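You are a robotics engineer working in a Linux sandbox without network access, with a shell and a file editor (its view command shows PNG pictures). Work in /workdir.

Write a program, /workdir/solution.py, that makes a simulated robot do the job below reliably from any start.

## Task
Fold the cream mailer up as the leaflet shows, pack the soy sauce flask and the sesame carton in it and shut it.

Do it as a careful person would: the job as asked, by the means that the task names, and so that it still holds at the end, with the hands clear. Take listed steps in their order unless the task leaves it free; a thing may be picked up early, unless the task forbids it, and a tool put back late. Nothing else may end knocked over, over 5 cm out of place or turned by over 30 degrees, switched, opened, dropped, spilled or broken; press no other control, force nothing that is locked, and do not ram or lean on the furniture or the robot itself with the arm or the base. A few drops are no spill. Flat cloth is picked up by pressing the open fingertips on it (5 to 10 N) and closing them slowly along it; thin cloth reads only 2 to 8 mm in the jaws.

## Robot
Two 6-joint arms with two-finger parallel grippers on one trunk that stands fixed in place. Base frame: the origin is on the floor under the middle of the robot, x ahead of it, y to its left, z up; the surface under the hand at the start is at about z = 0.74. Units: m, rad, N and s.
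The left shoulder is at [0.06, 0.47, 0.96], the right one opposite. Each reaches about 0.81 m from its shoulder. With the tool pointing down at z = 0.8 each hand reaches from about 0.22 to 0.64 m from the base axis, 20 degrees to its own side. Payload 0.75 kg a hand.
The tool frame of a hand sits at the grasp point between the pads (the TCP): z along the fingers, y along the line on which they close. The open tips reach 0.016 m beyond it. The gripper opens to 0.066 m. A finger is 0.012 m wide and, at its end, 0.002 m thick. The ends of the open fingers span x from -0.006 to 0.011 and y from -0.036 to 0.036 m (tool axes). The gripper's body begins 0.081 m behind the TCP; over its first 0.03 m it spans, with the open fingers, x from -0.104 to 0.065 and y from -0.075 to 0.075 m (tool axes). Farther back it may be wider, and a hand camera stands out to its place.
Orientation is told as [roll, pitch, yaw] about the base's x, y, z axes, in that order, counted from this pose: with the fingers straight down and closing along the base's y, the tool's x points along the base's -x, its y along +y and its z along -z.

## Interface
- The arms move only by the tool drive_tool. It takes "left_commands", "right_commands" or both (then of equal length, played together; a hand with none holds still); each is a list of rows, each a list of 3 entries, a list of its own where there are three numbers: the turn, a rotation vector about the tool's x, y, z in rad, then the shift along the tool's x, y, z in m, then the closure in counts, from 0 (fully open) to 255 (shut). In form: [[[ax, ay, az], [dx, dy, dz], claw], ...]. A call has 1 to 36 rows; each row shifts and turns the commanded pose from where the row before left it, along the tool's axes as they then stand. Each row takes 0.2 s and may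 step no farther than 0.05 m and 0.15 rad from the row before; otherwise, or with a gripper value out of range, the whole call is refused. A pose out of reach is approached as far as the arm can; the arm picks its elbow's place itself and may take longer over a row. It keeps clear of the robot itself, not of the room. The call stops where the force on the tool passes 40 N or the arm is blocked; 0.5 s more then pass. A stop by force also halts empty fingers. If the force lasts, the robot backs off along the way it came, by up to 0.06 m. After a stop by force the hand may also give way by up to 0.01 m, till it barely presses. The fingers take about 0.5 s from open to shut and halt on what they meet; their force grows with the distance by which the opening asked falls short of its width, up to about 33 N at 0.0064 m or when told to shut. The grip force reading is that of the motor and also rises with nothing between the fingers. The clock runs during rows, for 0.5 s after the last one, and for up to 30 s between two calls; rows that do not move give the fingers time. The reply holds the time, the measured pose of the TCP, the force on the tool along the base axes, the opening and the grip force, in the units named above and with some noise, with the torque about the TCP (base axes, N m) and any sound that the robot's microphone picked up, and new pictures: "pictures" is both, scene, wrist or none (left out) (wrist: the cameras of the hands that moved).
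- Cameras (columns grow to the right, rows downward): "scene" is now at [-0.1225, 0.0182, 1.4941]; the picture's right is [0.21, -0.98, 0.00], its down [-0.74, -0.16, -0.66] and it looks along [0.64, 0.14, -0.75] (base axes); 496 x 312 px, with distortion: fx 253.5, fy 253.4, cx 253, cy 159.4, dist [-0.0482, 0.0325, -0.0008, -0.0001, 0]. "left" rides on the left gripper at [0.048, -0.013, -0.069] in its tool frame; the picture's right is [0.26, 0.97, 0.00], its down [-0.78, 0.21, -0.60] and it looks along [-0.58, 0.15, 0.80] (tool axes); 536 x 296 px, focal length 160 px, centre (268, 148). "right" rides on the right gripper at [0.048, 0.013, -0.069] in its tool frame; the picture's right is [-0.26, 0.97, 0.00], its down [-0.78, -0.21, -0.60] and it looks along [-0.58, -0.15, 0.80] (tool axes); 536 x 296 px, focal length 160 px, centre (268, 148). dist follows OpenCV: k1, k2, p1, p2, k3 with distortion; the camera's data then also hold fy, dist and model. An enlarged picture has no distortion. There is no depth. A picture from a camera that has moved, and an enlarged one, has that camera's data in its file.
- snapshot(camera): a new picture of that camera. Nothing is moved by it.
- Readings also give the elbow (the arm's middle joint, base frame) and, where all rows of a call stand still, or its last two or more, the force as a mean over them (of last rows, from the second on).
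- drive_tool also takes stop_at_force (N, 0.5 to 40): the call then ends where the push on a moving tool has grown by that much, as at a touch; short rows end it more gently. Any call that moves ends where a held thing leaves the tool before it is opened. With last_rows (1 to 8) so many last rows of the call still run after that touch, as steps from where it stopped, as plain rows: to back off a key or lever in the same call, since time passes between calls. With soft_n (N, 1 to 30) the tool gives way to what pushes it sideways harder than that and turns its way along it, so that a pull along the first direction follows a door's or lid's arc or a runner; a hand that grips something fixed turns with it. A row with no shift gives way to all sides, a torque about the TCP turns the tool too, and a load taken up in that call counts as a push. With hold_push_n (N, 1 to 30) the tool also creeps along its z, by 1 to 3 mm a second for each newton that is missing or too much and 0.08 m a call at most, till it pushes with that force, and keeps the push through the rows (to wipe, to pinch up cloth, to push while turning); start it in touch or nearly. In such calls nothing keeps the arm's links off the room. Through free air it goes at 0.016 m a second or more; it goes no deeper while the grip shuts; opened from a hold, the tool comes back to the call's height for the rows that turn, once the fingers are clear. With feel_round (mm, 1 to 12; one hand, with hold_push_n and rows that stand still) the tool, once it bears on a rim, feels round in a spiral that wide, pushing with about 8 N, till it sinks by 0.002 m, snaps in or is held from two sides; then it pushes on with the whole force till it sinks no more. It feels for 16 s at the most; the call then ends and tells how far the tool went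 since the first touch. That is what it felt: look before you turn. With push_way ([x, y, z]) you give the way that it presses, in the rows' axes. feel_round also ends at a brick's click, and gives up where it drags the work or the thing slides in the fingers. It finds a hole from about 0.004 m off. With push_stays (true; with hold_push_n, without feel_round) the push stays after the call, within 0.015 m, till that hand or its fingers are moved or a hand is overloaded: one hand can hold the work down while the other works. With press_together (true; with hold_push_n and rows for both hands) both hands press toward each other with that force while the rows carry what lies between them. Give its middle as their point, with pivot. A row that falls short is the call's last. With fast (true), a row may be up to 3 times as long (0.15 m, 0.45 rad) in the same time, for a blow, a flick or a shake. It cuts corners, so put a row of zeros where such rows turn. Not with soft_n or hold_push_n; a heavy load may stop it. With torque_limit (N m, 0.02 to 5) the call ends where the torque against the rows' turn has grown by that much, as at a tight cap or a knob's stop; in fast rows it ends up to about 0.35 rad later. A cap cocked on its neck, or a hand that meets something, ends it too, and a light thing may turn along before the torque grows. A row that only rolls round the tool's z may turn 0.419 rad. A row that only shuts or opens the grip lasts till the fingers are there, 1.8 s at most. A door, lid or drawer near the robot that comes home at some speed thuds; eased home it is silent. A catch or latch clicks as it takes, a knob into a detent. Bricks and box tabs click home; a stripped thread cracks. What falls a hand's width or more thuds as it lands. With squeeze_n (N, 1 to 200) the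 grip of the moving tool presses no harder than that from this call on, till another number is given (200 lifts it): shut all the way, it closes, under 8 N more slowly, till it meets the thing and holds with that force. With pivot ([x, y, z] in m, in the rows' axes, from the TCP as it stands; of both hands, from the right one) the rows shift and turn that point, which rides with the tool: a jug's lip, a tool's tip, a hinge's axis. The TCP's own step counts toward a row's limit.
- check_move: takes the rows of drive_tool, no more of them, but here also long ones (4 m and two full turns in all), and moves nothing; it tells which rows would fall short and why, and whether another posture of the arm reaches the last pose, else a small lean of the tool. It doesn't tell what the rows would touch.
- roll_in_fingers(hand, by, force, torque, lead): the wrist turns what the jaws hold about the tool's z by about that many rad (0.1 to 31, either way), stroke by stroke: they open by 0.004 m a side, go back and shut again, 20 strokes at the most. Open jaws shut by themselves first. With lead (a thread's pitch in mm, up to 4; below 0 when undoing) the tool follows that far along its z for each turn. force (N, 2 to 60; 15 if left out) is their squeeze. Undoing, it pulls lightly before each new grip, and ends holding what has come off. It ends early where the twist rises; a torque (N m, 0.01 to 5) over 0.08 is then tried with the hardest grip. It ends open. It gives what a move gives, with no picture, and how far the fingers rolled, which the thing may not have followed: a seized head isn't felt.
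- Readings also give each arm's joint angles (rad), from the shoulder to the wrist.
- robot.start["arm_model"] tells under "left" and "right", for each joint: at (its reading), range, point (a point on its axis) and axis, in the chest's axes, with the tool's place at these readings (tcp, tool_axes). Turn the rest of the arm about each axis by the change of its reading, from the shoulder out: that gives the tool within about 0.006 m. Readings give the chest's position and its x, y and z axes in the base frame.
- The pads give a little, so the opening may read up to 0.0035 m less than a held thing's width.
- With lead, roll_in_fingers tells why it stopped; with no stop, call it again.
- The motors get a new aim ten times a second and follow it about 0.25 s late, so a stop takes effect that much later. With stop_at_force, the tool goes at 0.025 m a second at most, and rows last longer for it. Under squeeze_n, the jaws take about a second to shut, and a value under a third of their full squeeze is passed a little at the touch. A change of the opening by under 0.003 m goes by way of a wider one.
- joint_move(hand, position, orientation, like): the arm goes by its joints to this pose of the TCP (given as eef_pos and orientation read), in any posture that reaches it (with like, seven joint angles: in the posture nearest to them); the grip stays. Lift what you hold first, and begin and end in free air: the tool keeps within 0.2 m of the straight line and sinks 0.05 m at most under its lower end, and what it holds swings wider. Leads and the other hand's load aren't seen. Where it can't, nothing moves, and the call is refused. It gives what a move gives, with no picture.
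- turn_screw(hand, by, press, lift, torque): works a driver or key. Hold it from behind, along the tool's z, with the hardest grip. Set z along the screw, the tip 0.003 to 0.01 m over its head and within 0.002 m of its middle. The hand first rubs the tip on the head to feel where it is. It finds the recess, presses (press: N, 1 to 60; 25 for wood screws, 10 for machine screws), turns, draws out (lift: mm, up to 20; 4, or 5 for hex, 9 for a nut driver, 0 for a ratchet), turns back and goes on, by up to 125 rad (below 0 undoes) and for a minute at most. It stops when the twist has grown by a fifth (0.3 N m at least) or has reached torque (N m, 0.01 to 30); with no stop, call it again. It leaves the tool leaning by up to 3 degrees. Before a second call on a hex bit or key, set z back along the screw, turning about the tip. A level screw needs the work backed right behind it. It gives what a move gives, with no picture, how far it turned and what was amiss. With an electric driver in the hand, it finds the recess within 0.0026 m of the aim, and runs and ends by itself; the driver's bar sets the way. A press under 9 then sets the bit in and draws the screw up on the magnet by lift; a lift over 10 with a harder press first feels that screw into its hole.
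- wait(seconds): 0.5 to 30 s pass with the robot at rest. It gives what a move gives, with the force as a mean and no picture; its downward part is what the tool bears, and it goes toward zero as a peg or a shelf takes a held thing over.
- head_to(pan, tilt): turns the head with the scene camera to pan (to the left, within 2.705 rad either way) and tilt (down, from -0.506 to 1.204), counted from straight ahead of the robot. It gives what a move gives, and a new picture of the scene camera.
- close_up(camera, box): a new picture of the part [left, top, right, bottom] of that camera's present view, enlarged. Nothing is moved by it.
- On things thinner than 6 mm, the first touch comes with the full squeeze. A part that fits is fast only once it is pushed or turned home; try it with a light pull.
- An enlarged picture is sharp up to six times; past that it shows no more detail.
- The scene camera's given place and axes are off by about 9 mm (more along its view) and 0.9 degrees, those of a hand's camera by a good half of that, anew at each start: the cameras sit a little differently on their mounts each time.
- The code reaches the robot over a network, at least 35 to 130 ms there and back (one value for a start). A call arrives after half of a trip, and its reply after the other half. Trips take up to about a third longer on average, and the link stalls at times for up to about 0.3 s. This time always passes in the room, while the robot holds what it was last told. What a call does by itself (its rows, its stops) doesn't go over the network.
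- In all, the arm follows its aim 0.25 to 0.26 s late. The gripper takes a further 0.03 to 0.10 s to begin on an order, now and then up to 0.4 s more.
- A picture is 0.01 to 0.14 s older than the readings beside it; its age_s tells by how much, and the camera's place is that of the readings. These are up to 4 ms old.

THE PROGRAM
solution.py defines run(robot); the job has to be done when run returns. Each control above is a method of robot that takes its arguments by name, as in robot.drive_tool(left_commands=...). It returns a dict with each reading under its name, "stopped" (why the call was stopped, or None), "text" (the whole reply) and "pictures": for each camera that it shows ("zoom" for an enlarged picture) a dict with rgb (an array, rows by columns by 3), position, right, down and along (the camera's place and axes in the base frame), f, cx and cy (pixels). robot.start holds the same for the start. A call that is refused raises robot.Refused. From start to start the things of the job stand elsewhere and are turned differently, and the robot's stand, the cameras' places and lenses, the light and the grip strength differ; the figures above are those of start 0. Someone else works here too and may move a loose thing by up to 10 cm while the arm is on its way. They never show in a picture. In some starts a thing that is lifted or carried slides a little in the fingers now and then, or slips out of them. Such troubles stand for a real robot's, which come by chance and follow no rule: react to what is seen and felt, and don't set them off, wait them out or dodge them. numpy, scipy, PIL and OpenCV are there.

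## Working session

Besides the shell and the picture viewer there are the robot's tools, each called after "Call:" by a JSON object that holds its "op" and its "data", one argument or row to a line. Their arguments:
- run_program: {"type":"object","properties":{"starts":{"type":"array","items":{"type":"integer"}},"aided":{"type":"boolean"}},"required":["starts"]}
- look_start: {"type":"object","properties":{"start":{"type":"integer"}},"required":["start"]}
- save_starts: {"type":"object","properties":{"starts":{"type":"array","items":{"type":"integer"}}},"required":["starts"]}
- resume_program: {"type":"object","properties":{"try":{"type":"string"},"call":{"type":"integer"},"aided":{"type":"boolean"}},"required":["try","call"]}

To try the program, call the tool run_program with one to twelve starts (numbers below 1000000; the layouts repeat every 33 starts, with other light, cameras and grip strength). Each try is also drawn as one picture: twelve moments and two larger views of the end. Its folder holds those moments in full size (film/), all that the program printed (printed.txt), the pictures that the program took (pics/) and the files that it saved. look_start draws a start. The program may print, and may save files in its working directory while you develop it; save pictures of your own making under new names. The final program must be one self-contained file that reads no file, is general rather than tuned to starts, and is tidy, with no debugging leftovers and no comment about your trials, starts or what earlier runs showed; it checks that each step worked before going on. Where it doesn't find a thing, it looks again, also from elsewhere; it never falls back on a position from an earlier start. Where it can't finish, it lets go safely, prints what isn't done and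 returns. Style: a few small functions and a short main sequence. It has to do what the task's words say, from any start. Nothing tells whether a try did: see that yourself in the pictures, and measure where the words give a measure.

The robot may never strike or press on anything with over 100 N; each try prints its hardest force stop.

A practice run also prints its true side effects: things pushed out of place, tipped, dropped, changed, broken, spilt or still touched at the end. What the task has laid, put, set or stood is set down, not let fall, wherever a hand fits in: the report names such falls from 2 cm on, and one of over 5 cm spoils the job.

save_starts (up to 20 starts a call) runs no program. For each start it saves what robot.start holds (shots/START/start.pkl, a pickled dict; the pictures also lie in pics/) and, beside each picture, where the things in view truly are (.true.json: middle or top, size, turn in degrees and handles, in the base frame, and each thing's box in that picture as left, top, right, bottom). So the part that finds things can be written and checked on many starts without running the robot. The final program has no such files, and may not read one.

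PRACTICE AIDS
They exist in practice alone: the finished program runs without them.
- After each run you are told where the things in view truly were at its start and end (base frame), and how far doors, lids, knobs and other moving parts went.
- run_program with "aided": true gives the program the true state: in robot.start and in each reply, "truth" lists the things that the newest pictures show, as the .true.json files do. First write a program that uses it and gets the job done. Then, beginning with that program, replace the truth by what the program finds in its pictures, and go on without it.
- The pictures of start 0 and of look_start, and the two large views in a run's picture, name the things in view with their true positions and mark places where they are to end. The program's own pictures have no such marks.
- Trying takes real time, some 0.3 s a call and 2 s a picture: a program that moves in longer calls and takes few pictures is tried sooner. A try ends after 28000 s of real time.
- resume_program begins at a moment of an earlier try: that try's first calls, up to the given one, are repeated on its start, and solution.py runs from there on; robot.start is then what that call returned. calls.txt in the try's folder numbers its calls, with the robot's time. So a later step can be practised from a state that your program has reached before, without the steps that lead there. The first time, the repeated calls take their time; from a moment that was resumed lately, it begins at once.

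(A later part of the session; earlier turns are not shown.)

```bash
cd /workdir; cat dev/arm.py dev/calib.py
```

```text
# ---------------------------------------------------------------- arms

TIP = 0.016
WRIST_TO_TIP = 0.1997 + TIP
UPPER, UPPER_BEND, FOREARM = np.hypot(0.3, 0.05955), np.arctan2(0.05955, 0.3), 0.3
FLANGE = np.array([[0, 0, 1], [0, 1, 0], [-1, 0, 0.0]])
LOW = np.array([-3.0, -1.78, 0.06, -3.0, -1.80, -3.0])
HIGH = np.array([3.0, 1.19, 3.07, 3.0, 2.16, 3.0])
FRICTION = np.radians([0.1, 0.8, 0.5, 0.25, 0.2, 0.3])
SAG = np.radians([0.0, 0.15, 0.11, 0.7, 0.7, 0.0])
OPEN, SHUT = 0.066, 0.0


def forward(shoulder, q):
    """Fingertip pose, elbow and wrist for the joint angles q."""
    R1 = rz(q[0]) @ ry(q[1])
    R2 = R1 @ ry(q[2] - np.pi / 2)
    elbow = shoulder + R1 @ (0.05955, 0, 0.3)
    wrist = elbow + R2[:, 0] * FOREARM
    R = R2 @ rx(q[3]) @ ry(q[4]) @ rx(q[5]) @ FLANGE
    return frame(R, wrist + R[:, 2] * WRIST_TO_TIP), elbow, wrist


def inverse(shoulder, T):
    """The postures that give the fingertip pose T, joint limits aside."""
    d = T[:3, 3] - T[:3, 2] * WRIST_TO_TIP - shoulder
    span = np.linalg.norm(d)
    if span > UPPER + FOREARM - 0.004:
        return []
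    q0 = np.arctan2(d[1], d[0])
    lift = np.arctan2(d[2], np.hypot(d[0], d[1])) + np.arccos((UPPER ** 2 + span ** 2 - FOREARM ** 2) / (2 * UPPER * span))
    bend = np.pi - np.arccos((UPPER ** 2 + FOREARM ** 2 - span ** 2) / (2 * UPPER * FOREARM))
    q1 = np.pi / 2 - lift - UPPER_BEND
    q2 = bend - lift + np.pi / 2 - q1
    M = (rz(q0) @ ry(q1 + q2 - np.pi / 2)).T @ T[:3, :3] @ FLANGE.T
    pitch = np.arccos(np.clip(M[0, 0], -1, 1))
    return [np.array([q0, q1, q2, np.arctan2(s * M[1, 0], -s * M[2, 0]), s * pitch, np.arctan2(s * M[0, 1], s * M[0, 2])])
            for s in (1, -1)]


def gravity(q, press=0.0):
    """The torque on each joint from the arm's weight, and from pressing down with the fingertips."""
    T, elbow, wrist = forward(np.zeros(3), q)
    across, along = rz(q[0])[:, 1], unit(wrist - elbow)
    load = -press / 9.81
    hand = 0.81 * (T[:3, :3] @ (-0.018, 0, 0.095)) + load * (T[:3, 3] - wrist)
    fore = 0.73 * 0.185 * along + (0.81 + load) * (wrist - elbow) + hand
    upper = (0.79 * 0.65 + 1.54 + load) * elbow + fore
    pitch_axis = turn(along * q[3]) @ across
    return -9.81 * np.array([0] + [axis @ np.cross(m, UP) for axis, m in
                                   ((across, upper), (across, fore), (along, hand), (pitch_axis, hand))] + [0])


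class Arm:
    """One arm with its calibration, its last readings and its standing command."""

    def __init__(self, name, reading):
        self.name, self.side = name, SIDES[name]
        self.shoulder = np.array([0.06, 0.47 * self.side, 0.96])
        self.signs = np.array([-self.side, 1, 1, -self.side, 1, -self.side])
        self.errors = np.zeros(15)      # joint zeros, shoulder shift, camera shift, camera turn
        self.opening, self.press, self.bias = OPEN, 0.0, 0.0
        self.read(reading)
        T = forward(self.shoulder, self.q)[0]
        self.mount = np.linalg.inv(T) @ Camera(reading['pictures'][name]).pose
        self.command = self.q.copy()
        self.lead = np.zeros(6)
        self.aim = self.pose

    def read(self, reading):
        self.q = np.delete(reading[self.name + '_joint angles'], 2) * self.signs
        tcp = frame(Rotation.from_euler('xyz', reading[self.name + '_orientation']).as_matrix() @ DOWN, reading[self.name + '_eef_pos'])
        exact = inverse(self.shoulder, shifted(tcp, tcp[:3, 2] * TIP))
        if exact and abs(self.q[4]) > 0.15:
            self.q = min(exact, key=lambda q: np.abs(q - self.q).max())
        self.width = reading[self.name + '_grip_width']
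        self.force = np.array(reading[self.name + '_ft_force'])

    def pose_at(self, q, errors=None):
        errors = self.errors if errors is None else errors
        return forward(self.shoulder + errors[6:9], q + errors[:6])[0]

    def camera_at(self, q, errors=None):
        errors = self.errors if errors is None else errors
        return self.pose_at(q, errors) @ self.mount @ frame(turn(errors[12:]), errors[9:12])

    @property
    def pose(self):
        return self.pose_at(self.q)

    def postures(self, T):
        """The readings, within the joints' limits, at which the fingertips are truly at T."""
        found = [q - self.errors[:6] for q in inverse(self.shoulder + self.errors[6:9], T)]
        return [q for q in found if np.all(q > LOW) and np.all(q < HIGH)]

    def posture(self, T):
        found = [q for q in self.postures(T) if q[4] > 0]
        if not found:
            raise Failed(f'the {self.name} arm cannot reach {T[:3, 3].round(3)}')
        return found[0]

    def ease(self, T):
        """How far T is from the end of the arm's reach (in dm), and from the joints' limits and a straight wrist (in rad)."""
        reach = 10 * (UPPER + FOREARM - 0.005 - np.linalg.norm(T[:3, 3] - T[:3, 2] * WRIST_TO_TIP - self.shoulder - self.errors[6:9]))
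        postures = [q - self.errors[:6] for q in inverse(self.shoulder + self.errors[6:9], T)[:1]]
        return min([reach] + [min(*(q - LOW), *(HIGH - q), q[4] - 0.15) for q in postures])

    def tcp(self, q):
        T = forward(self.shoulder, q)[0]
        return shifted(T, -TIP * T[:3, 2])

    def line(self, pose=None, opening=None, press=None):
        """The way from the present aim to a new one, as a function of 0..1. Wide turns follow the joints."""
        A, v, a = self.aim, self.opening, self.press
        B, w, b = (old if new is None else new for old, new in zip((A, v, a), (pose, opening, press)))
        first = self.posture(A)
        last = self.posture(B)

        def point(t):
            T = between(A, B, t)
            if gap(A, B)[1] > 0.6:
                T[:3, :3] = self.pose_at(first + t * (last - first))[:3, :3]
            return T, v + t * (w - v), a + t * (b - a)
        return point

    def target(self, T, opening, press):
        """The command that takes the fingertips on to T, leading each joint by its friction and its load."""
        last, q = self.posture(self.aim), self.posture(T)
        if np.abs(q - last).max() > 1.5:
            raise Failed(f'the {self.name} wrist would have to flip')
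        free = np.array([1, not press, not press, 1, 1, 1])
        self.lead = np.clip(self.lead + 4 * free * (q - last), -FRICTION, FRICTION)
        self.aim, self.opening, self.press = T, opening, press
        return q + self.lead - SAG * gravity(q, press) + (self.bias, 0, 0, 0, 0, 0), opening

    def row(self, command, opening):
        step = np.linalg.inv(self.tcp(self.command)) @ self.tcp(command)
        self.command = command
        return [rotvec(step[:3, :3]).tolist(), step[:3, 3].tolist(), round(255 * (1 - opening / OPEN))]


def at(pose=None, opening=None, press=None):
    """A way point; what is left out stays as it is."""
    return pose, opening, press


class Rig:
    """Both arms and the cameras."""

    def __init__(self, robot):
        self.robot = robot
        self.left, self.right = Arm('left', robot.start), Arm('right', robot.start)
        self.arms = (self.left, self.right)
        self.reply, self.heard = robot.start, ''

    def note(self, reply):
        self.reply = reply
        self.heard += ' '.join(re.findall('heard:.*', reply['text']))
        for arm in self.arms:
            arm.read(reply)
        return reply

    def jump(self, arm, T, posture=None):
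        """Go by the joints, through free air."""
        q = arm.posture(T) if posture is None else posture
        arm.lead = FRICTION * np.sign(q - arm.q)
        arm.command, arm.aim = q + arm.lead - SAG * gravity(q), T
        tcp = arm.tcp(arm.command)
        self.note(self.robot.joint_move(hand=arm.name, position=tcp[:3, 3].tolist(),
                                        orientation=Rotation.from_matrix(tcp[:3, :3] @ DOWN).as_euler('xyz').tolist(),
                                        like=np.insert(arm.command * arm.signs, 2, 0).tolist()))

    def play(self, targets):
        """Send the arms' commands. Any stop makes both arms slack; after a grip that merely ran empty the move goes on."""
        done, count = 0, len(next(iter(targets.values())))
        while done < count:
            rows = {arm.name + '_commands': [arm.row(*t) for t in some[done:done + 36]] for arm, some in targets.items()}
            stopped = self.note(self.robot.drive_tool(**rows))['stopped']
            if not stopped:
                done += 36
                continue
            print('STOP', stopped)
            for arm in self.arms:
                targets.setdefault(arm, [(arm.command, arm.opening)] * count)
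                arm.command = arm.q - SAG * gravity(arm.q)
            if 'left the tool' not in stopped:
                for arm in self.arms:
                    arm.aim, arm.lead, arm.press, arm.bias = arm.pose, np.zeros(6), 0.0, 0.0
                raise Stopped('a move was stopped: ' + stopped)
            done += int(re.search(r'row (\d+)', stopped)[1]) - 1

    def move(self, paths, step=0.025):
        """Take each arm through its way points, in step with the other."""
        rows = {arm: [] for arm in paths}
        for leg in range(max(len(path) for path in paths.values())):
            lines, count = {}, 1
            for arm, path in paths.items():
                point = path[leg] if leg < len(path) else at()
                lines[arm] = arm.line(*point) if isinstance(point, tuple) else arm.line(point)
                samples = [lines[arm](t) for t in np.linspace(0, 1, 7)]
                for (A, _, a), (B, _, b) in zip(samples, samples[1:]):
                    count = max(count, int(np.ceil(6 * np.max(np.r_[gap(A, B), abs(b - a)] / (step, 0.125, 8.1)))))
            for arm, line in lines.items():
                rows[arm] += [arm.target(*line(t)) for t in np.arange(1, count + 1) / count]
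        self.play(rows)

    def insist(self, arm, path):
        """Push through the way points one by one, making up for the soft waist joint's give."""
        for point in path:
            self.move({arm: [point]})
            arm.bias += np.clip(1.2 * (arm.posture(arm.aim)[0] - arm.q[0]), -0.03, 0.03)
            arm.bias = np.clip(arm.bias, -0.075, 0.075)

    def touch(self, arm, T, way=()):
        """Set the fingertips down gently at T. Returns how far from T they came to rest."""
        self.move({arm: [*way] + [shifted(T, height * UP) for height in (0.016, 0.007, 0.003, 0.001)] + [at(T, press=2)]})
        offset = arm.pose[:3, 3] - T[:3, 3]
        arm.aim = shifted(T, offset)
        return offset

# ---------------------------------------------------------------- finding the blank, calibrating

def top_view(camera, corner, size, pixel, height):
    """The picture laid out on a level plane: rows run along x, columns along y, from `corner`."""
    x, y = np.meshgrid(*(c + np.arange(0, s, pixel) for c, s in zip(corner, size)), indexing='ij')
    pixels = camera.project(np.dstack([x, y, np.full_like(x, height)]))
    return camera.sample(pixels), camera.sees(pixels, 0)


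def search_blank(camera, pixel=0.004, radius=0.34):
    """The flat blank's best rough pose in a wide picture."""
    corner = np.array([-0.2, -0.8])
    view, seen = top_view(camera, corner, (1.3, 1.7), pixel, TABLE + CARD)
    bright = np.log(np.maximum(view[..., 2], 0.45 * np.percentile(view[seen][:, 2], 97)))
    best = -np.inf, None
    for heading in np.radians(np.arange(-90, 91, 2)):
        points, _, outward = flat_rim(planar(radius, radius, heading))
        kernel = np.zeros((int(2 * radius / pixel),) * 2, np.float32)
        for sign in (1, -1):
            np.add.at(kernel, tuple(np.round((points - sign * 0.006 * outward)[:, :2] / pixel).astype(int).T), sign)
        score = cv2.matchTemplate(np.float32(bright), kernel, cv2.TM_CCORR)
        if score.max() > best[0]:
            best = score.max(), planar(*(corner + radius + pixel * np.array(np.unravel_index(score.argmax(), score.shape))), heading)
    return best[1]


def heading_of(T):
    return np.arctan2(T[1, 0], T[0, 0])


def zoom(rig, name, wide, points, margin=4):
    """An enlarged picture of the points, by the camera that took `wide`."""
    pixels = wide.project(points)
    low, high = pixels.min(0) - margin, pixels.max(0) + margin
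    size = np.minimum(wide.size * max(((high - low) / wide.size).max(), 1 / 6), wide.size)
    low = np.clip((low + high - size) / 2, 0, wide.size - size)
    return Camera(rig.robot.close_up(camera=name, box=np.r_[low, low + size].astype(int).tolist())['pictures']['zoom'], wide.pose)


def find_blank(rig):
    """Aim the head at the blank and find its pose. It then serves to correct the scene camera's tilt and height."""
    wide = Camera(rig.robot.snapshot(camera='scene')['pictures']['scene'])
    mailer = search_blank(wide)
    d = mailer[:3, 3] - (0, 0.1, 0) - wide.pose[:3, 3]
    wide = Camera(rig.robot.head_to(pan=float(np.arctan2(d[1], d[0])), tilt=float(np.arctan2(-d[2], np.hypot(d[0], d[1]))))['pictures']['scene'])
    mailer = search_blank(wide)
    x, _ = fit_rim([wide], lambda x: [(wide.pose, *flat_rim(planar(*x)))], np.r_[mailer[:2, 3], heading_of(mailer)],
                   np.array([0.01, 0.01, 0.03]), (5, 3, 2))
    mailer = planar(*x)
    rim = flat_rim(mailer)
    close = zoom(rig, 'scene', wide, rim[0])
    x, (count,) = fit_rim([close], lambda x: [(nudged(wide.pose, x), *rim)], np.zeros(6), np.array([0.01] * 3 + [0.02] * 3), (8, 5, 3, 2))
    print('blank', mailer[:2, 3], np.degrees(heading_of(mailer)), count, x)
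    if count < 0.5 * len(RIM):
        raise Failed('the flat mailer was not found')
    wide.pose = nudged(wide.pose, x)
    rig.scene = wide
    return mailer


def viewpoints(arm, mailer):
    """Varied poses from which the hand's camera sees the blank."""
    centre = mailer[:3, 3]
    toward = unit((centre - arm.shoulder) * (1, 1, 0))
    across = np.cross(UP, toward)
    for lean, sway, roll, height in ((0.1, 0, 0, 0.10), (0.2, 0.5, -1.2, 0.07), (0.0, -0.5, 1.2, 0.07), (0.5, 0.45, 1.5, 0.07),
                                     (0.5, -0.45, -1.5, 0.07), (-0.2, 0, 0.7, 0.13), (0.35, 0, -0.5, 0.06)):
        along = unit(np.tan(lean) * toward + np.tan(sway) * across - UP)
        T = tool(centre + height * UP + 0.04 * toward, along, rz(roll) @ -toward)
        while not arm.postures(shifted(T, 0.03 * toward)):
            T = shifted(T, -0.01 * toward)
        yield T


def calibrate(rig, arm, mailer):
    """Find the arm's joint zeros and its camera's seat from pictures of the flat blank."""
    views = []
    for T in viewpoints(arm, mailer):
        rig.jump(arm, T, max(arm.postures(T), key=lambda q: q[4]))
        camera = Camera(rig.robot.snapshot(camera=arm.name)['pictures'][arm.name])
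        count, pose = locate_camera(camera, mailer)
        print(arm.name, np.degrees(arm.q).round(), count)
        if count > 60:
            views.append((arm.q, camera, pose))
    if len(views) < 4:
        raise Failed(f'the {arm.name} hand does not see the mailer')
    spread = np.r_[np.radians([1.5, 1, 1, 4, 2, 4]), [0.01] * 3, [0.004] * 3, [0.01] * 3]

    def costs(errors):
        misses = [np.linalg.inv(pose) @ arm.camera_at(q, errors) for q, _, pose in views]
        return np.concatenate([np.r_[m[:3, 3] / 0.0006, rotvec(m[:3, :3]) / 0.003] for m in misses] + [errors / spread])

    fit = least_squares(costs, np.zeros(15), x_scale=spread, loss='soft_l1')
    arm.errors = fit.x
    arm.aim = arm.pose
    print(np.degrees(fit.x[:6]), fit.x[6:12] * 1000, np.degrees(fit.x[12:]), np.sqrt(np.mean(fit.fun[:-15] ** 2)))


def park(rig, arm):
    T = tool((0.30, 0.45 * arm.side, 1.0), -UP, (-1, 0, 0))
    rig.jump(arm, T, max(arm.postures(T), key=lambda q: q[4]))
```

```bash
cd /workdir; cat dev/fold.py
```

```text
# ---------------------------------------------------------------- folding

AHEAD = np.array([1.0, 0.0, 0.0])
TILT, SLANT, LIFT = 10, 14, 0.11
PANEL_HOLD = tool((0, -0.19, CARD), lean(22, 90), (0, -1, 0))


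def straddle(x, crease, edge, opening, tilt):
    """The upright hand with its outer fingertip at a panel's left edge; a tilt above 0 turns both about the crease."""
    dip, rise = np.radians(min(tilt, 0)), np.radians(max(tilt, 0))
    inner = (x, edge - opening - crease, max(CARD, -opening * np.sin(dip)))
    return frame(rx(rise), (0, crease, 0)) @ frame(rx(dip), inner) @ tool((0, opening / 2, 0), -UP, -AHEAD)


def raise_edge(rig, M, x, dip):
    """Press on a flat left ear with one finger, squeeze its edge with the other and tilt it up."""
    arm, crease, edge, top = rig.left, 0.095, 0.1494, 54
    start = M @ straddle(x, crease, edge + 0.003, OPEN, dip)
    off = rig.touch(arm, start, [at(shifted(start, 0.07 * UP), OPEN)])
    M = shifted(M, off - 0.5 * M[:3, 1] * (off @ M[:3, 1]))
    rig.move({arm: [at(press=11), at(press=19)]})
    dip -= np.clip(np.degrees(np.arcsin(arm.pose[2, 1])) - dip, -1, 1)
    rig.move({arm: [at(M @ straddle(x, crease, edge, opening, tilt), opening)
                    for tilt, opening in ((dip, 0.0625), (dip, 0.059), (dip, 0.056), (dip, 0.056), (dip + 0.9, 0.052), (dip + 1.8, 0.048), (dip + 1.8, 0.048))]})
    opening = 0.048
    rig.move({arm: [M @ straddle(x, crease, edge, opening, tilt) for tilt in np.linspace(3, top, 9)] + [at(press=14)] + [at()] * 6})
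    rig.move({arm: [at(opening=OPEN, press=0), backed(arm.aim, 0.02),
                    shifted(M @ straddle(x, crease, edge + 0.02, OPEN, top / 3), 0.07 * UP)]})


def lift(rig, M, end):
    for dip in (-2.4, -3.1, -1.7, -2.4, -3.8, -1.0):
        try:
            raise_edge(rig, M, 0.09 if end == 'back' else -0.09, dip)
        except Stopped:
            rig.move({rig.left: [at(opening=OPEN), shifted(rig.left.aim, 0.08 * UP)]})
        M = look(rig, M, 'raised')
        if rig.angles[f'left {end} ear'] > 18:
            return M
    raise Failed('an ear could not be raised')


def ear_pinch(end, wall, slant=40):
    """The left hand's pose on the left ear of the front or back wall, with the wall raised by this angle."""
    name, sign, slant = f'left {end} ear', 1 if end == 'back' else -1, np.radians(slant)
    ear = np.interp(wall, (0, 30, 90, 150, 170), (47, 38, 3, -17, -35))
    grip = tool((sign * 0.096, 0.128, CARD / 2), (-sign * np.sin(slant), -np.cos(slant), 0), sign * AHEAD if slant else -AHEAD)
    return folded({end: wall, name: ear})[name] @ grip


def backed(T, distance):
    return shifted(T, -distance * T[:3, 2])


def take_ear(rig, M, P):
    """Come in level, one finger under the raised ear, and pinch it."""
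    outside = shifted(P, 0.045 * M[:3, 1])
    rig.move({rig.left: [at(shifted(outside, 0.05 * UP), 0.05), shifted(outside, 0.01 * UP), outside, P]})
    show(rig, M, 'around'); print(rig.left.width)
    rig.move({rig.left: [at(opening=SHUT), at(), at()]})
    show(rig, M, 'pinched'); print(rig.left.width)
    assert rig.left.width > 0.0012


def leave_ear(rig, M):
    outside = shifted(rig.left.aim, 0.045 * M[:3, 1])
    rig.move({rig.left: [at(opening=0.045), outside, shifted(outside, 0.04 * UP)]})


def lid_grip(side, wall, lid):
    s = SIDES[side]
    return folded({'back': wall, 'lid': lid})['lid'] @ tool((0.19, s * 0.064, CARD / 2), (-0.17, -s, 0), s * AHEAD)


def take_lid(rig, M, wall):
    grip = M @ lid_grip('right', wall, 0)
    rig.move({rig.right: [at(shifted(backed(grip, 0.1), 0.03 * UP), OPEN), backed(grip, 0.09), grip, at(opening=SHUT), at(), at()]})
    show(rig, M, 'lid'); print(rig.right.width)
    rig.move({rig.right: [at(press=6)] + [M @ lid_grip('right', wall + t * (90 - wall), -12 * t) for t in (0.33, 0.67, 1)]})


def leave_lid(rig):
    rig.move({rig.right: [at(opening=0.04, press=0), at(), backed(rig.right.aim, 0.1)]})


def hold_panel(rig, M):
    """The right hand presses the flat right side panel on the table."""
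    T = M @ PANEL_HOLD
    rig.touch(rig.right, T, [at(shifted(T, 0.1 * UP), OPEN)])
    rig.move({rig.right: [at(press=20)]})


def nudge_front(rig, M):
    def tips(x, z):
        return M @ tool((x, 0.05, z), lean(20, -90), -AHEAD)
    rig.move({rig.left: [at(tips(-0.105, 0.13), SHUT), tips(-0.105, 0.05), tips(-0.085, 0.048), tips(-0.066, 0.048), at(), at()]})
    show(rig, M, 'nudged')
    rig.move({rig.left: [tips(-0.08, 0.05), tips(-0.09, 0.06), tips(-0.09, 0.13)]})


def ear_push(side, end, wall, angle):
    """The pose of the shut fingertips behind an ear that stands at this angle."""
    s, t, name = SIDES[side], 1 if end == 'back' else -1, f'{side} {end} ear'
    radius = np.interp(angle, (-28, 90), (0.046, 0.038))
    bearing = np.interp(angle, (0, 155), (93, 76) if end == 'back' else (80, 97))
    point = apply(folded({end: wall, name: angle})[name], (t * 0.083, s * (0.095 + radius), -0.004))
    return tool(point, lean(57, -s * bearing), -AHEAD)


def fold_ear(rig, arm, M, end, wall):
    start = M @ ear_push(arm.name, end, wall, -28)
    out = arm.side * M[:3, 1]
    rig.move({arm: [at(shifted(start, 0.04 * out + 0.07 * UP), SHUT), shifted(start, 0.03 * out + 0.01 * UP), start] +
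              [M @ ear_push(arm.name, end, wall, angle) for angle in range(-10, 156, 15)]})
    show(rig, M, end + ' ear')
    rig.robot.wait(seconds=7)
    rig.move({arm: [M @ ear_push(arm.name, end, wall, angle) for angle in (140, 120, 95, 70)] + [shifted(M @ ear_push(arm.name, end, wall, 70), 0.05 * out + 0.07 * UP)]})


def tilted(M, side, degrees):
    """The mailer tipped about the floor's other edge, so that this side is in the air."""
    pivot = np.array([0, -SIDES[side] * 0.0982, 0])
    R = rx(SIDES[side] * np.radians(degrees))
    return M @ frame(R, pivot - R @ pivot)


def panel_grip(side, outer, top, inner, slant=np.radians(14)):
    s = SIDES[side]
    grip = tool((-0.018, s * 0.208, CARD / 2), (np.sin(slant), -s * np.cos(slant), 0), -AHEAD)
    return folded({side + ' outer': outer, side + ' top': top, side + ' inner': inner})[side + ' inner'] @ grip


def tip_up(rig, holder, M, goal, side):
    """The holding hand tips the mailer so that this side is in the air, and takes it to the goal. Returns the hand's pose on it."""
    hold = np.linalg.inv(M) @ holder.aim
    rig.move({holder: [at(press=0)] + [tilted(M, side, angle) @ hold for angle in (3, 6, TILT)] +
              [tilted(between(M, goal, t), side, TILT) @ hold for t in (0.5, 1)]})
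    return hold


def raise_side(rig, arm, holder, hold, M, goal):
    side = arm.name
    grip = tilted(M, side, TILT) @ panel_grip(side, 0, 0, 20)
    ready = shifted(grip, -0.005 * UP)
    outside = shifted(ready, 0.06 * arm.side * M[:3, 1])
    rig.move({arm: [at(shifted(outside, 0.07 * UP), OPEN), outside, ready, at(grip, SHUT), at(), at()]})
    show(rig, M, 'pinched'); print(arm.width)
    steps = np.linspace(0.1, 1, 10)
    boxes = [tilted(between(M, goal, t), side, TILT * min(1, 1.6 * (1 - t))) for t in steps]
    rig.move({holder: [box @ hold for box in boxes] + [at(press=7)],
              arm: [box @ panel_grip(side, 90 * t, 8 * t, 20 - 8 * t) for box, t in zip(boxes, steps)]})
    show(rig, goal, 'stage 1')


def leave_side(rig, arm, M):
    rig.move({arm: [M @ panel_grip(arm.name, outer, 3, 7) for outer in (78, 68, 58, 48)] + [at(opening=0.04)]})
    rig.move({arm: [backed(arm.aim, 0.05)]})
    return look(rig, M, 'let go')


def roll_grip(side, outer, fold):
    """The hand's pose and opening for a side panel whose outer wall is raised, and inner wall folded, by these angles.

    At first the shut fingers bear the panel from below; in the end the jaws sit astride its top."""
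    s, depth = SIDES[side], 0.035
    panels = folded({side + ' outer': outer, side + ' top': fold / 2, side + ' inner': fold / 2})
    slope = np.radians(max(outer + fold, 55))
    a = apply(panels[side + ' outer'], (-0.026, s * (0.1653 - depth), 0))
    b = apply(panels[side + ' inner'], (-0.026, s * 0.2362, 0)) - (0.064 - depth) * np.array([0, s * np.cos(slope), np.sin(slope)])
    tilt = np.radians(np.interp(outer, (45, 80), (57, 65)))
    opening = np.interp(outer, (40, 78), (SHUT, OPEN))
    if fold > 45:
        tilt, opening = min(np.arctan2(b[2] - a[2], s * (a[1] - b[1])), tilt), min(np.linalg.norm(b - a), OPEN)
    return frame(rx(-s * tilt), b) @ tool((0, s * opening / 2, 0), lean(SLANT, 0), -AHEAD), opening


def roll_step(M, side, outer, fold):
    T, opening = roll_grip(side, outer, fold)
    return at(M @ T, opening)


def get_under(rig, arm, M, outer):
    under, out = M @ roll_grip(arm.name, outer, 0.3 * outer)[0], arm.side * M[:3, 1]
    rig.move({arm: [at(shifted(under, 0.065 * out + 0.07 * UP), SHUT), shifted(under, 0.065 * out), under]})


def roll(rig, arm, M):
    rig.move({arm: [roll_step(M, arm.name, *angles) for angles in
                    [(45, 14), (55, 18), (66, 22), (78, 27), (88, 35)] + [(91, fold) for fold in (50, 62, 74, 86, 95)] +
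                    [(89, fold) for fold in range(105, 146, 10)]]})
    show(rig, M, '145')
    rig.heard = ''
    rig.move({arm: [wall_grip(M, arm.name, 0.042, 0.036, 8), wall_grip(M, arm.name, 0.04, 0.02)] +
              [wall_grip(M, arm.name, *grip) for grip in ((0.03, 0.02), (0.03, 0.02), (0.023, 0.021), (0.019, 0.023), (0.016, 0.026), (0.0125, 0.028))]})
    for opening in (0.009, 0.008, 0.009, 0.007, 0.009, 0.006):
        rig.move({arm: [at(opening=opening), at(), at()]})
        show(rig, M, 'closed'); print(arm.width, arm.force)
        if arm.width > 0.0115:
            rig.move({arm: [wall_grip(M, arm.name, opening, 0.036), at()]})
            show(rig, M, 'freed'); print(arm.width, arm.force)
        rig.move({arm: [wall_grip(M, arm.name, opening, height) for height in (0.022, 0.016)] + [at(press=7), at(press=13), at()]})
        show(rig, M, 'dragged'); print(arm.width, arm.force)
        rig.move({arm: [at(opening=0.0125, press=0), at()]})
        show(rig, M, 'eased'); print(arm.width, arm.force)
        if 'click' in rig.heard:
            return
        rig.move({arm: [wall_grip(M, arm.name, 0.0125, 0.03)]})
    raise Failed(f'the {arm.name} tabs did not click home')


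def wall_grip(M, side, opening, height, tilt=0, slant=14):
    """The jaws astride a side wall, with the outer fingertip on it at this height."""
    s = SIDES[side]
    hand = tool((0, -s * opening / 2, 0), lean(slant, 0), -AHEAD)
    return at(M @ frame(rx(-s * np.radians(tilt)), (-0.016, s * 0.1, height)) @ hand, opening)


def swing(rig, M, end, goal):
    arm = rig.left
    take_ear(rig, M, M @ ear_pinch(end, 0))
    rig.move({arm: [M @ ear_pinch(end, wall) for wall in range(10, 61, 10)] +
              [between(M, goal, t) @ ear_pinch(end, 60 + 30 * t) for t in np.linspace(0.1, 1, 10)] +
              [goal @ ear_pinch(end, wall) for wall in np.linspace(96, 165, 12)]})
    show(rig, goal, 'peak')
    rig.robot.wait(seconds=12)
    show(rig, goal, 'held')
    rig.move({arm: [goal @ ear_pinch(end, wall) for wall in np.linspace(157, 92, 8)]})
    leave_ear(rig, goal)
    return look(rig, goal, 'released')


def right_side(rig, M, goal):
    L, R = rig.left, rig.right
    L.aim = L.pose
    hold, aloft = np.linalg.inv(M) @ L.aim, shifted(goal, LIFT * UP)
    rig.move({L: [shifted(M, LIFT * UP) @ hold, aloft @ hold]})
    aloft = L.pose @ np.linalg.inv(hold)
    show(rig, aloft, 'aloft')
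    for end in ('back', 'front'):
        fold_ear(rig, R, aloft, end, 85)
        aloft = L.pose @ np.linalg.inv(hold)
        show(rig, aloft, 'ear done')
    get_under(rig, R, aloft, -5)
    show(rig, aloft, 'under')
    steps = np.linspace(1 / 6, 1, 6)
    boxes = [shifted(goal, (1 - t) * LIFT * UP) for t in steps]
    rig.move({L: [box @ hold for box in boxes] + [at(press=10)], R: [roll_step(box, 'right', 42 * t, 13 * t) for box, t in zip(boxes, steps)]})
    M = L.pose @ np.linalg.inv(hold)
    M = planar(*M[:2, 3], heading_of(M))
    print((np.linalg.inv(M) @ look(rig, M, 'down'))[:2, 3])
    roll(rig, R, M)
    return M
```

```bash
cd /workdir; cat dev/pack.py dev/plan.py dev/main.py
```

```text
# ---------------------------------------------------------------- packing and shutting

BOARD = 0.008
ITEMS = {'soy sauce flask': (0.05, 0.119, 0.022), 'sesame carton': (0.052, 0.085, 0.02)}
ITEM_GRIP = tool((0, 0.004, 0.008), lean(27, 90), UP)
BOX_PIN = tool((-0.033, -0.092, 0.071), lean(62, 90), UP)
WALL = 88


def pick(rig, name, item):
    arm = rig.right
    grips = [item @ frame(rz(a)) @ ITEM_GRIP for a in (0, np.pi)]
    grip = max(grips, key=lambda T: min(arm.ease(T), arm.ease(shifted(T, 0.12 * UP))))
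    rig.jump(arm, shifted(grip, 0.12 * UP))
    wrist(rig, arm, 'hover')
    rig.move({arm: [at(shifted(grip, 0.04 * UP), OPEN), shifted(grip, 0.015 * UP), grip]})
    wrist(rig, arm, 'around')
    rig.move({arm: [at(opening=SHUT), at(), at(), shifted(grip, 0.02 * UP), shifted(grip, 0.1 * UP)]})
    wrist(rig, arm, 'lifted'); print(arm.width)


def put(rig, name, M, level):
    arm = rig.right
    T = M @ frame(ry(np.radians(-6)), (0.003, 0, level)) @ ITEM_GRIP
    over = shifted(T, M[:3, :3] @ (-0.018, 0, 0.095 - level))
    rig.move({arm: [shifted(over, -0.15 * M[:3, 1]), over, shifted(T, (0.055 - level) * UP - 0.003 * M[:3, 0]), T]})
    show(rig, M, 'in'); print(arm.width)
    rig.move({arm: [at(opening=arm.width + 0.011), at(), at()]})
    show(rig, M, 'let go')
    rig.move({arm: [shifted(T, (0.055 - level) * UP - 0.003 * M[:3, 0]), over, shifted(over, -0.15 * M[:3, 1])]})


def hold_lid(rig, M):
    grip = M @ lid_grip('left', WALL, 0)
    rig.move({rig.left: [at(shifted(backed(grip, 0.1), 0.03 * UP), OPEN), backed(grip, 0.09), grip, at(opening=SHUT), at(), at(), at(press=10), at(press=20)]})
    show(rig, M, 'lid'); print(rig.left.width)


def wing_grip(M, side, angle):
    """The hand at a lid wing that is folded by this angle: one finger on the wing, the other behind the lid."""
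    s = SIDES[side]
    panels = folded({'back': WALL, side + ' wing': angle})
    front = apply(panels[side + ' wing'], (0.194, s * 0.128, -np.interp(angle, (40, 100), (0.003, 0))))
    back = apply(panels['lid'], (0.194, 0, -np.interp(angle, (0, 60, 110, 150), (0, 0.012, 0.008, 0))))
    opening = max(back[0] - front[0], SHUT)
    return at(M @ tool(front + opening / 2 * AHEAD, lean(68, -s * 90), UP), opening)


def beside_wing(M, side, angle, out, up):
    T, opening, _ = wing_grip(M, side, angle)
    return at(shifted(T, SIDES[side] * out * M[:3, 1] + up * UP), opening)


def fold_wing(rig, arm, M):
    rig.move({arm: [beside_wing(M, arm.name, -35, 0.07, 0.03), beside_wing(M, arm.name, -35, 0, 0), wing_grip(M, arm.name, -10)]})
    for part in ((15, 30), (45, 60), (75, 90), (105, 120), (135, 150)):
        rig.insist(arm, [wing_grip(M, arm.name, angle) for angle in part])
        show(rig, M, 'wing %d' % part[-1]); print(np.degrees(arm.bias).round(1))
    arm.bias = 0.0
    rig.move({arm: [at(), wing_grip(M, arm.name, 165), wing_grip(M, arm.name, 175), at(opening=SHUT), at(), at()]})
    show(rig, M, 'squeezed'); print(arm.width)


def leave_wing(M, side):
    return [wing_grip(M, side, angle) for angle in (160, 140, 120, 100, 80)] + [beside_wing(M, side, 80, 0.08, 0.02)]


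def flap_grip(flap):
    return folded({'back': WALL, 'flap': flap})['flap'] @ tool((0.273, 0.06, CARD / 2), (0, -1, 0), AHEAD)


def crease_flap(rig, M):
    arm, grip = rig.left, M @ flap_grip(0)
    rig.move({arm: [at(shifted(backed(grip, 0.06), 0.04 * M[:3, 1]), OPEN), backed(grip, 0.045), grip, at(opening=SHUT), at(), at()]})
    show(rig, M, 'flap pinched'); print(arm.width)
    rig.move({arm: [M @ flap_grip(angle) for angle in range(10, 131, 15)]})
    show(rig, M, 'flap creased'); print(arm.width)
    rig.move({arm: [M @ flap_grip(angle) for angle in (110, 90, 70)] + [at(opening=0.035), at(), shifted(M @ flap_grip(70), 0.1 * M[:3, 1])]})


def tuck_grip(M, lid, flap, tilt=None):
    """The left hand astride the lid's front crease: one finger on the flap, the other on the lid.

    With a tilt given, the jaws are open and only the finger on the lid is placed."""
    panels = folded({'back': np.interp(lid, (0, 15), (85, 91)), 'lid': lid, 'flap': flap})
    front, back = apply(panels['flap'], (0.2756, 0, 0)), apply(panels['lid'], (0.2076, 0, 0))
    span = back - front
    opening = OPEN if tilt is not None else min(np.linalg.norm(span), OPEN)
    tilt = np.arctan2(span[2], span[0]) if tilt is None else np.radians(tilt)
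    hand = tool((-opening / 2, 0, 0), lean(np.interp(np.degrees(tilt), (-45, 0), (46, 5)), -90), (0, 1, 0))
    return at(M @ frame(ry(-tilt), back) @ hand, opening)


def pin_box(rig, M):
    """The right hand presses on the right wall's top."""
    T = M @ BOX_PIN
    rig.touch(rig.right, T, [at(shifted(T, -0.04 * M[:3, 1] + 0.04 * UP), 0.03)])
    rig.move({rig.right: [at(press=10), at(press=20)]})
    show(rig, M, 'pinned')


def shut_lid(rig, M):
    arm = rig.left
    start = tuck_grip(M, -4, 45)[0]
    behind = shifted(backed(start, 0.04), 0.01 * UP)
    rig.move({arm: [at(shifted(behind, 0.15 * M[:3, 1] + 0.03 * UP), OPEN), behind, start]})
    show(rig, M, 'astride')
    rig.move({arm: [tuck_grip(M, lid, 50) for lid in (4, 12, 20)]})
    rig.insist(arm, [tuck_grip(M, 28, 52), tuck_grip(M, 35, 56)])
    show(rig, M, 'leaning'); print(np.degrees(arm.bias).round(1))
    for part in (((39, 70), (42, 85)), ((45, 98), (48, 108), (51, 112)), ((56, 112), (60, 112)), ((64, 111), (68, 108))):
        rig.insist(arm, [tuck_grip(M, *angles) for angles in part])
        show(rig, M, 'tuck %d %d' % part[-1]); print(arm.width, round(arm.opening, 4), np.degrees(arm.bias).round(1))
    arm.bias = 0.0
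    rig.move({arm: [tuck_grip(M, 70, 98), tuck_grip(M, 71, 0, 18)]})
    show(rig, M, 'let go')
    rig.move({arm: [tuck_grip(M, 76, 0, 10)], rig.right: [at(press=0), shifted(rig.right.aim, -0.05 * M[:3, 1] + 0.03 * UP)]})
    show(rig, M, 'unpinned')
    rig.move({arm: [tuck_grip(M, lid, 90, tilt) for lid, tilt in ((82, 3), (88, -3), (92, -5))] + [at(press=5)]})
    show(rig, M, 'pressed')
    rig.robot.wait(seconds=8)
    rig.move({arm: [at(shifted(arm.aim, 0.03 * UP), press=0), shifted(arm.aim, 0.12 * UP)]})

# ---------------------------------------------------------------- where to work

class Room:
    """What bounds the free part of the table: its near edge and the board with the goods."""

    def __init__(self, blank, clutter):
        self.edge = apply(blank, [(*p, 0) for p in PANELS['front'][3]])[:, 0].min()
        self.clutter = clutter

    def clearance(self, M, near, right):
        """The room, in m, around the mailer while it reaches that far to the front and to the right."""
        x, y, _ = apply(np.linalg.inv(M), self.clutter).T
        return min(np.maximum(np.abs(x) - 0.062, -right - y).min(), apply(M, (-near, 0, 0))[0] - self.edge + 0.01)


def choose_place(wish, needs, clearance):
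    """The mailer's pose nearest the wish at which the arms reach all the needed poses with ease, and which is clear."""
    def cost(x):
        M = planar(*x)
        ease = min(arm.ease(M @ T) for arm, T in needs)
        return np.linalg.norm((x - wish) * (1, 1, 0.15)) + max(0.2 - ease, 0) ** 2 * 4 + max(0.015 - clearance(M), 0) ** 2 * 150

    best = np.array(wish)
    for step in (0.03, 0.015, 0.008, 0.004):
        best = min((best + step * np.multiply(d, (1, 1, 5)) for d in itertools.product((0, -1, 1), repeat=3)), key=cost)
    print('place', best[:2].round(3), np.degrees(best[2]).round(), *[round(min([a.ease(planar(*best) @ T) for a, T in needs if a.name == s] + [9]), 2) for s in SIDES], round(clearance(planar(*best)), 3))  # dbg
    return planar(*best)


def swing_needs(arm, end, walls):
    return [(arm, ear_pinch(end, wall)) for wall in walls]


def take_needs(arm, end):
    return [(arm, shifted(ear_pinch(end, 0), (0, 0.045, z))) for z in (0, 0.05)] + swing_needs(arm, end, (0, 30, 60))


def side_needs(arm, height):
    ears = [shifted(ear_push(arm.name, end, 80, angle), height * UP) for end in ('back', 'front') for angle in (-28, 70, 155)]
    rolls = [roll_grip(arm.name, *angles)[0] for angles in ((34, 14), (91, 50), (89, 145))]
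    return [(arm, T) for T in ears + rolls + [wall_grip(np.eye(4), arm.name, 0.04, 0.02)[0]]]


def plan_places(rig, room):
    """Where the mailer is to be for raising the front wall, for the left side, and for all the rest."""
    L, R, I = *rig.arms, np.eye(4)
    front = swing_needs(L, 'back', (90, 165)) + take_needs(L, 'front') + [(L, straddle(-0.09, 0.095, 0.1494, 0.05, tilt)) for tilt in (0, 54)]
    left = (swing_needs(L, 'front', (90, 165)) + side_needs(L, 0) + [(L, panel_grip('left', outer, 0, 20)) for outer in (10, 90)] +
            [(R, lid_grip('right', wall, -12)) for wall in (76, 104)] + [(R, PANEL_HOLD)])
    rest = (side_needs(R, LIFT) + [(R, shifted(ITEM_GRIP, (-0.015, 0, z))) for z in (0.014, 0.1)] + [(R, BOX_PIN)] +
            [(arm, wing_grip(I, arm.name, angle)[0]) for arm in rig.arms for angle in (-35, 175)] +
            [(L, flap_grip(angle)) for angle in (0, 130)] + [(L, tuck_grip(I, *angles)[0]) for angles in ((-4, 45), (51, 112), (92, 90, -5))])
    return (choose_place((0.43, 0.18, -0.26), front, lambda M: room.clearance(M, 0.125, 0.24)),
            choose_place((0.39, 0.18, -0.21), left, lambda M: room.clearance(M, 0.07, 0.24)),
            choose_place((0.355, 0.115, 0.23), rest, lambda M: room.clearance(M, 0.06, 0.11)))


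def carry(rig, M):
    """Turn the flat blank by its raised ear to where that ear can be taken for folding."""
    arm = rig.left
    goal = choose_place((*M[:2, 3] - (0.005, 0), heading_of(M)), take_needs(arm, 'back'), lambda N: rig.room.clearance(N, 0.1, 0.24))
    take_ear(rig, M, M @ ear_pinch('back', 0, 0))
    rig.move({arm: [between(M, goal, t) @ ear_pinch('back', 0, 0) for t in np.linspace(0.2, 1, 5)]})
    leave_ear(rig, goal)
    return look(rig, goal, 'carried')


def end_walls(rig, M, first, second):
    L = rig.left
    rig.jump(L, shifted(M @ straddle(0.09, 0.095, 0.155, OPEN, 0), 0.1 * UP))
    M = lift(rig, look(rig, M, 'over'), 'back')
    if min(arm.ease(M @ T) for arm, T in take_needs(L, 'back')) < 0.05:
        M = carry(rig, M)
    M = swing(rig, M, 'back', first)
    rig.move({L: [shifted(M @ straddle(-0.06, 0.095, 0.245, OPEN, 0), 0.1 * UP)]})
    M = lift(rig, M, 'front')
    return swing(rig, M, 'front', second)


def left_side(rig, M):
    L, R = rig.arms
    hold_panel(rig, M)
    M = look(rig, M, 'held')
    for end, wall in (('back', 76), ('front', 78)):
        fold_ear(rig, L, M, end, wall)
        M = look(rig, M, 'ear done')
    rig.move({R: [at(press=0), shifted(R.aim, 0.05 * UP), shifted(R.aim, 0.12 * UP)]})
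    take_lid(rig, M, 74)
    M = look(rig, M, 'held')
    hold = tip_up(rig, R, M, M, 'left')
    raise_side(rig, L, R, hold, M, M)
    rig.move({R: [M @ lid_grip('right', w, -12) for w in (97, 104)] + [at()] * 6})
    show(rig, M, 'back nudged')
    rig.move({R: [at(M @ lid_grip('right', 92, -4), press=0)]})
    leave_lid(rig)
    M = leave_side(rig, L, M)
    hold_panel(rig, M)
    M = look(rig, M, 'held')
    nudge_front(rig, M)
    M = look(rig, M, 'released')
    get_under(rig, L, M, 30)
    roll(rig, L, M)
    rig.move({L: [wall_grip(M, 'left', 0.0125, 0.026), at(opening=SHUT), at(), at()]})
    rig.move({R: [at(press=0), shifted(R.aim, 0.04 * UP), shifted(R.aim, (0, -0.1, 0.2))]})
    return look(rig, M, 'left done')


def close(rig, M):
    L, R = rig.arms
    hold_lid(rig, M)
    M = look(rig, M, 'held')
    fold_wing(rig, R, M)
    rig.move({L: [at(press=0), at(opening=0.04), at(), backed(L.aim, 0.11)], R: [at(press=10), at(press=20)]})
    M = look(rig, M, 'held')
    crease_flap(rig, M)
    M = look(rig, M, 'flap')
    fold_wing(rig, L, M)
    rig.move({arm: [at(press=0)] + leave_wing(M, arm.name) for arm in rig.arms})
    M = look(rig, M, 'wings')
    pin_box(rig, M)
    M = look(rig, M, 'pinned')
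    shut_lid(rig, M)
    return look(rig, M, 'shut')


def job(robot):
    rig, M = setup(robot)
    rig.room = Room(M, true_clutter(rig))
    places = plan_places(rig, rig.room)
    M = end_walls(rig, M, *places[:2])
    M = left_side(rig, M)
    M = right_side(rig, M, places[2])
    rig.move({a: [at(opening=0.03, press=0), at(), backed(a.aim, 0.075), shifted(a.aim, (-0.02, 0.2 * a.side, 0.13))] for a in rig.arms})
    M = look(rig, M, 'open')
    for name, level in zip(ITEMS, (0.014, 0.032)):
        pick(rig, name, true_item(rig, name))
        put(rig, name, M, level)
        M = look(rig, M, 'packed')
    M = close(rig, M)
    for arm in rig.arms:
        park(rig, arm)
    look(rig, M, 'end')


def run(robot):
    try:
        job(robot)
    except Exception as e:
        import traceback
        print(traceback.format_exc())
        say('FAILED', LOG[-1]['label'] if LOG else '', repr(e)[:100], [f.name for f in traceback.extract_tb(e.__traceback__)][2:])
    save()
```

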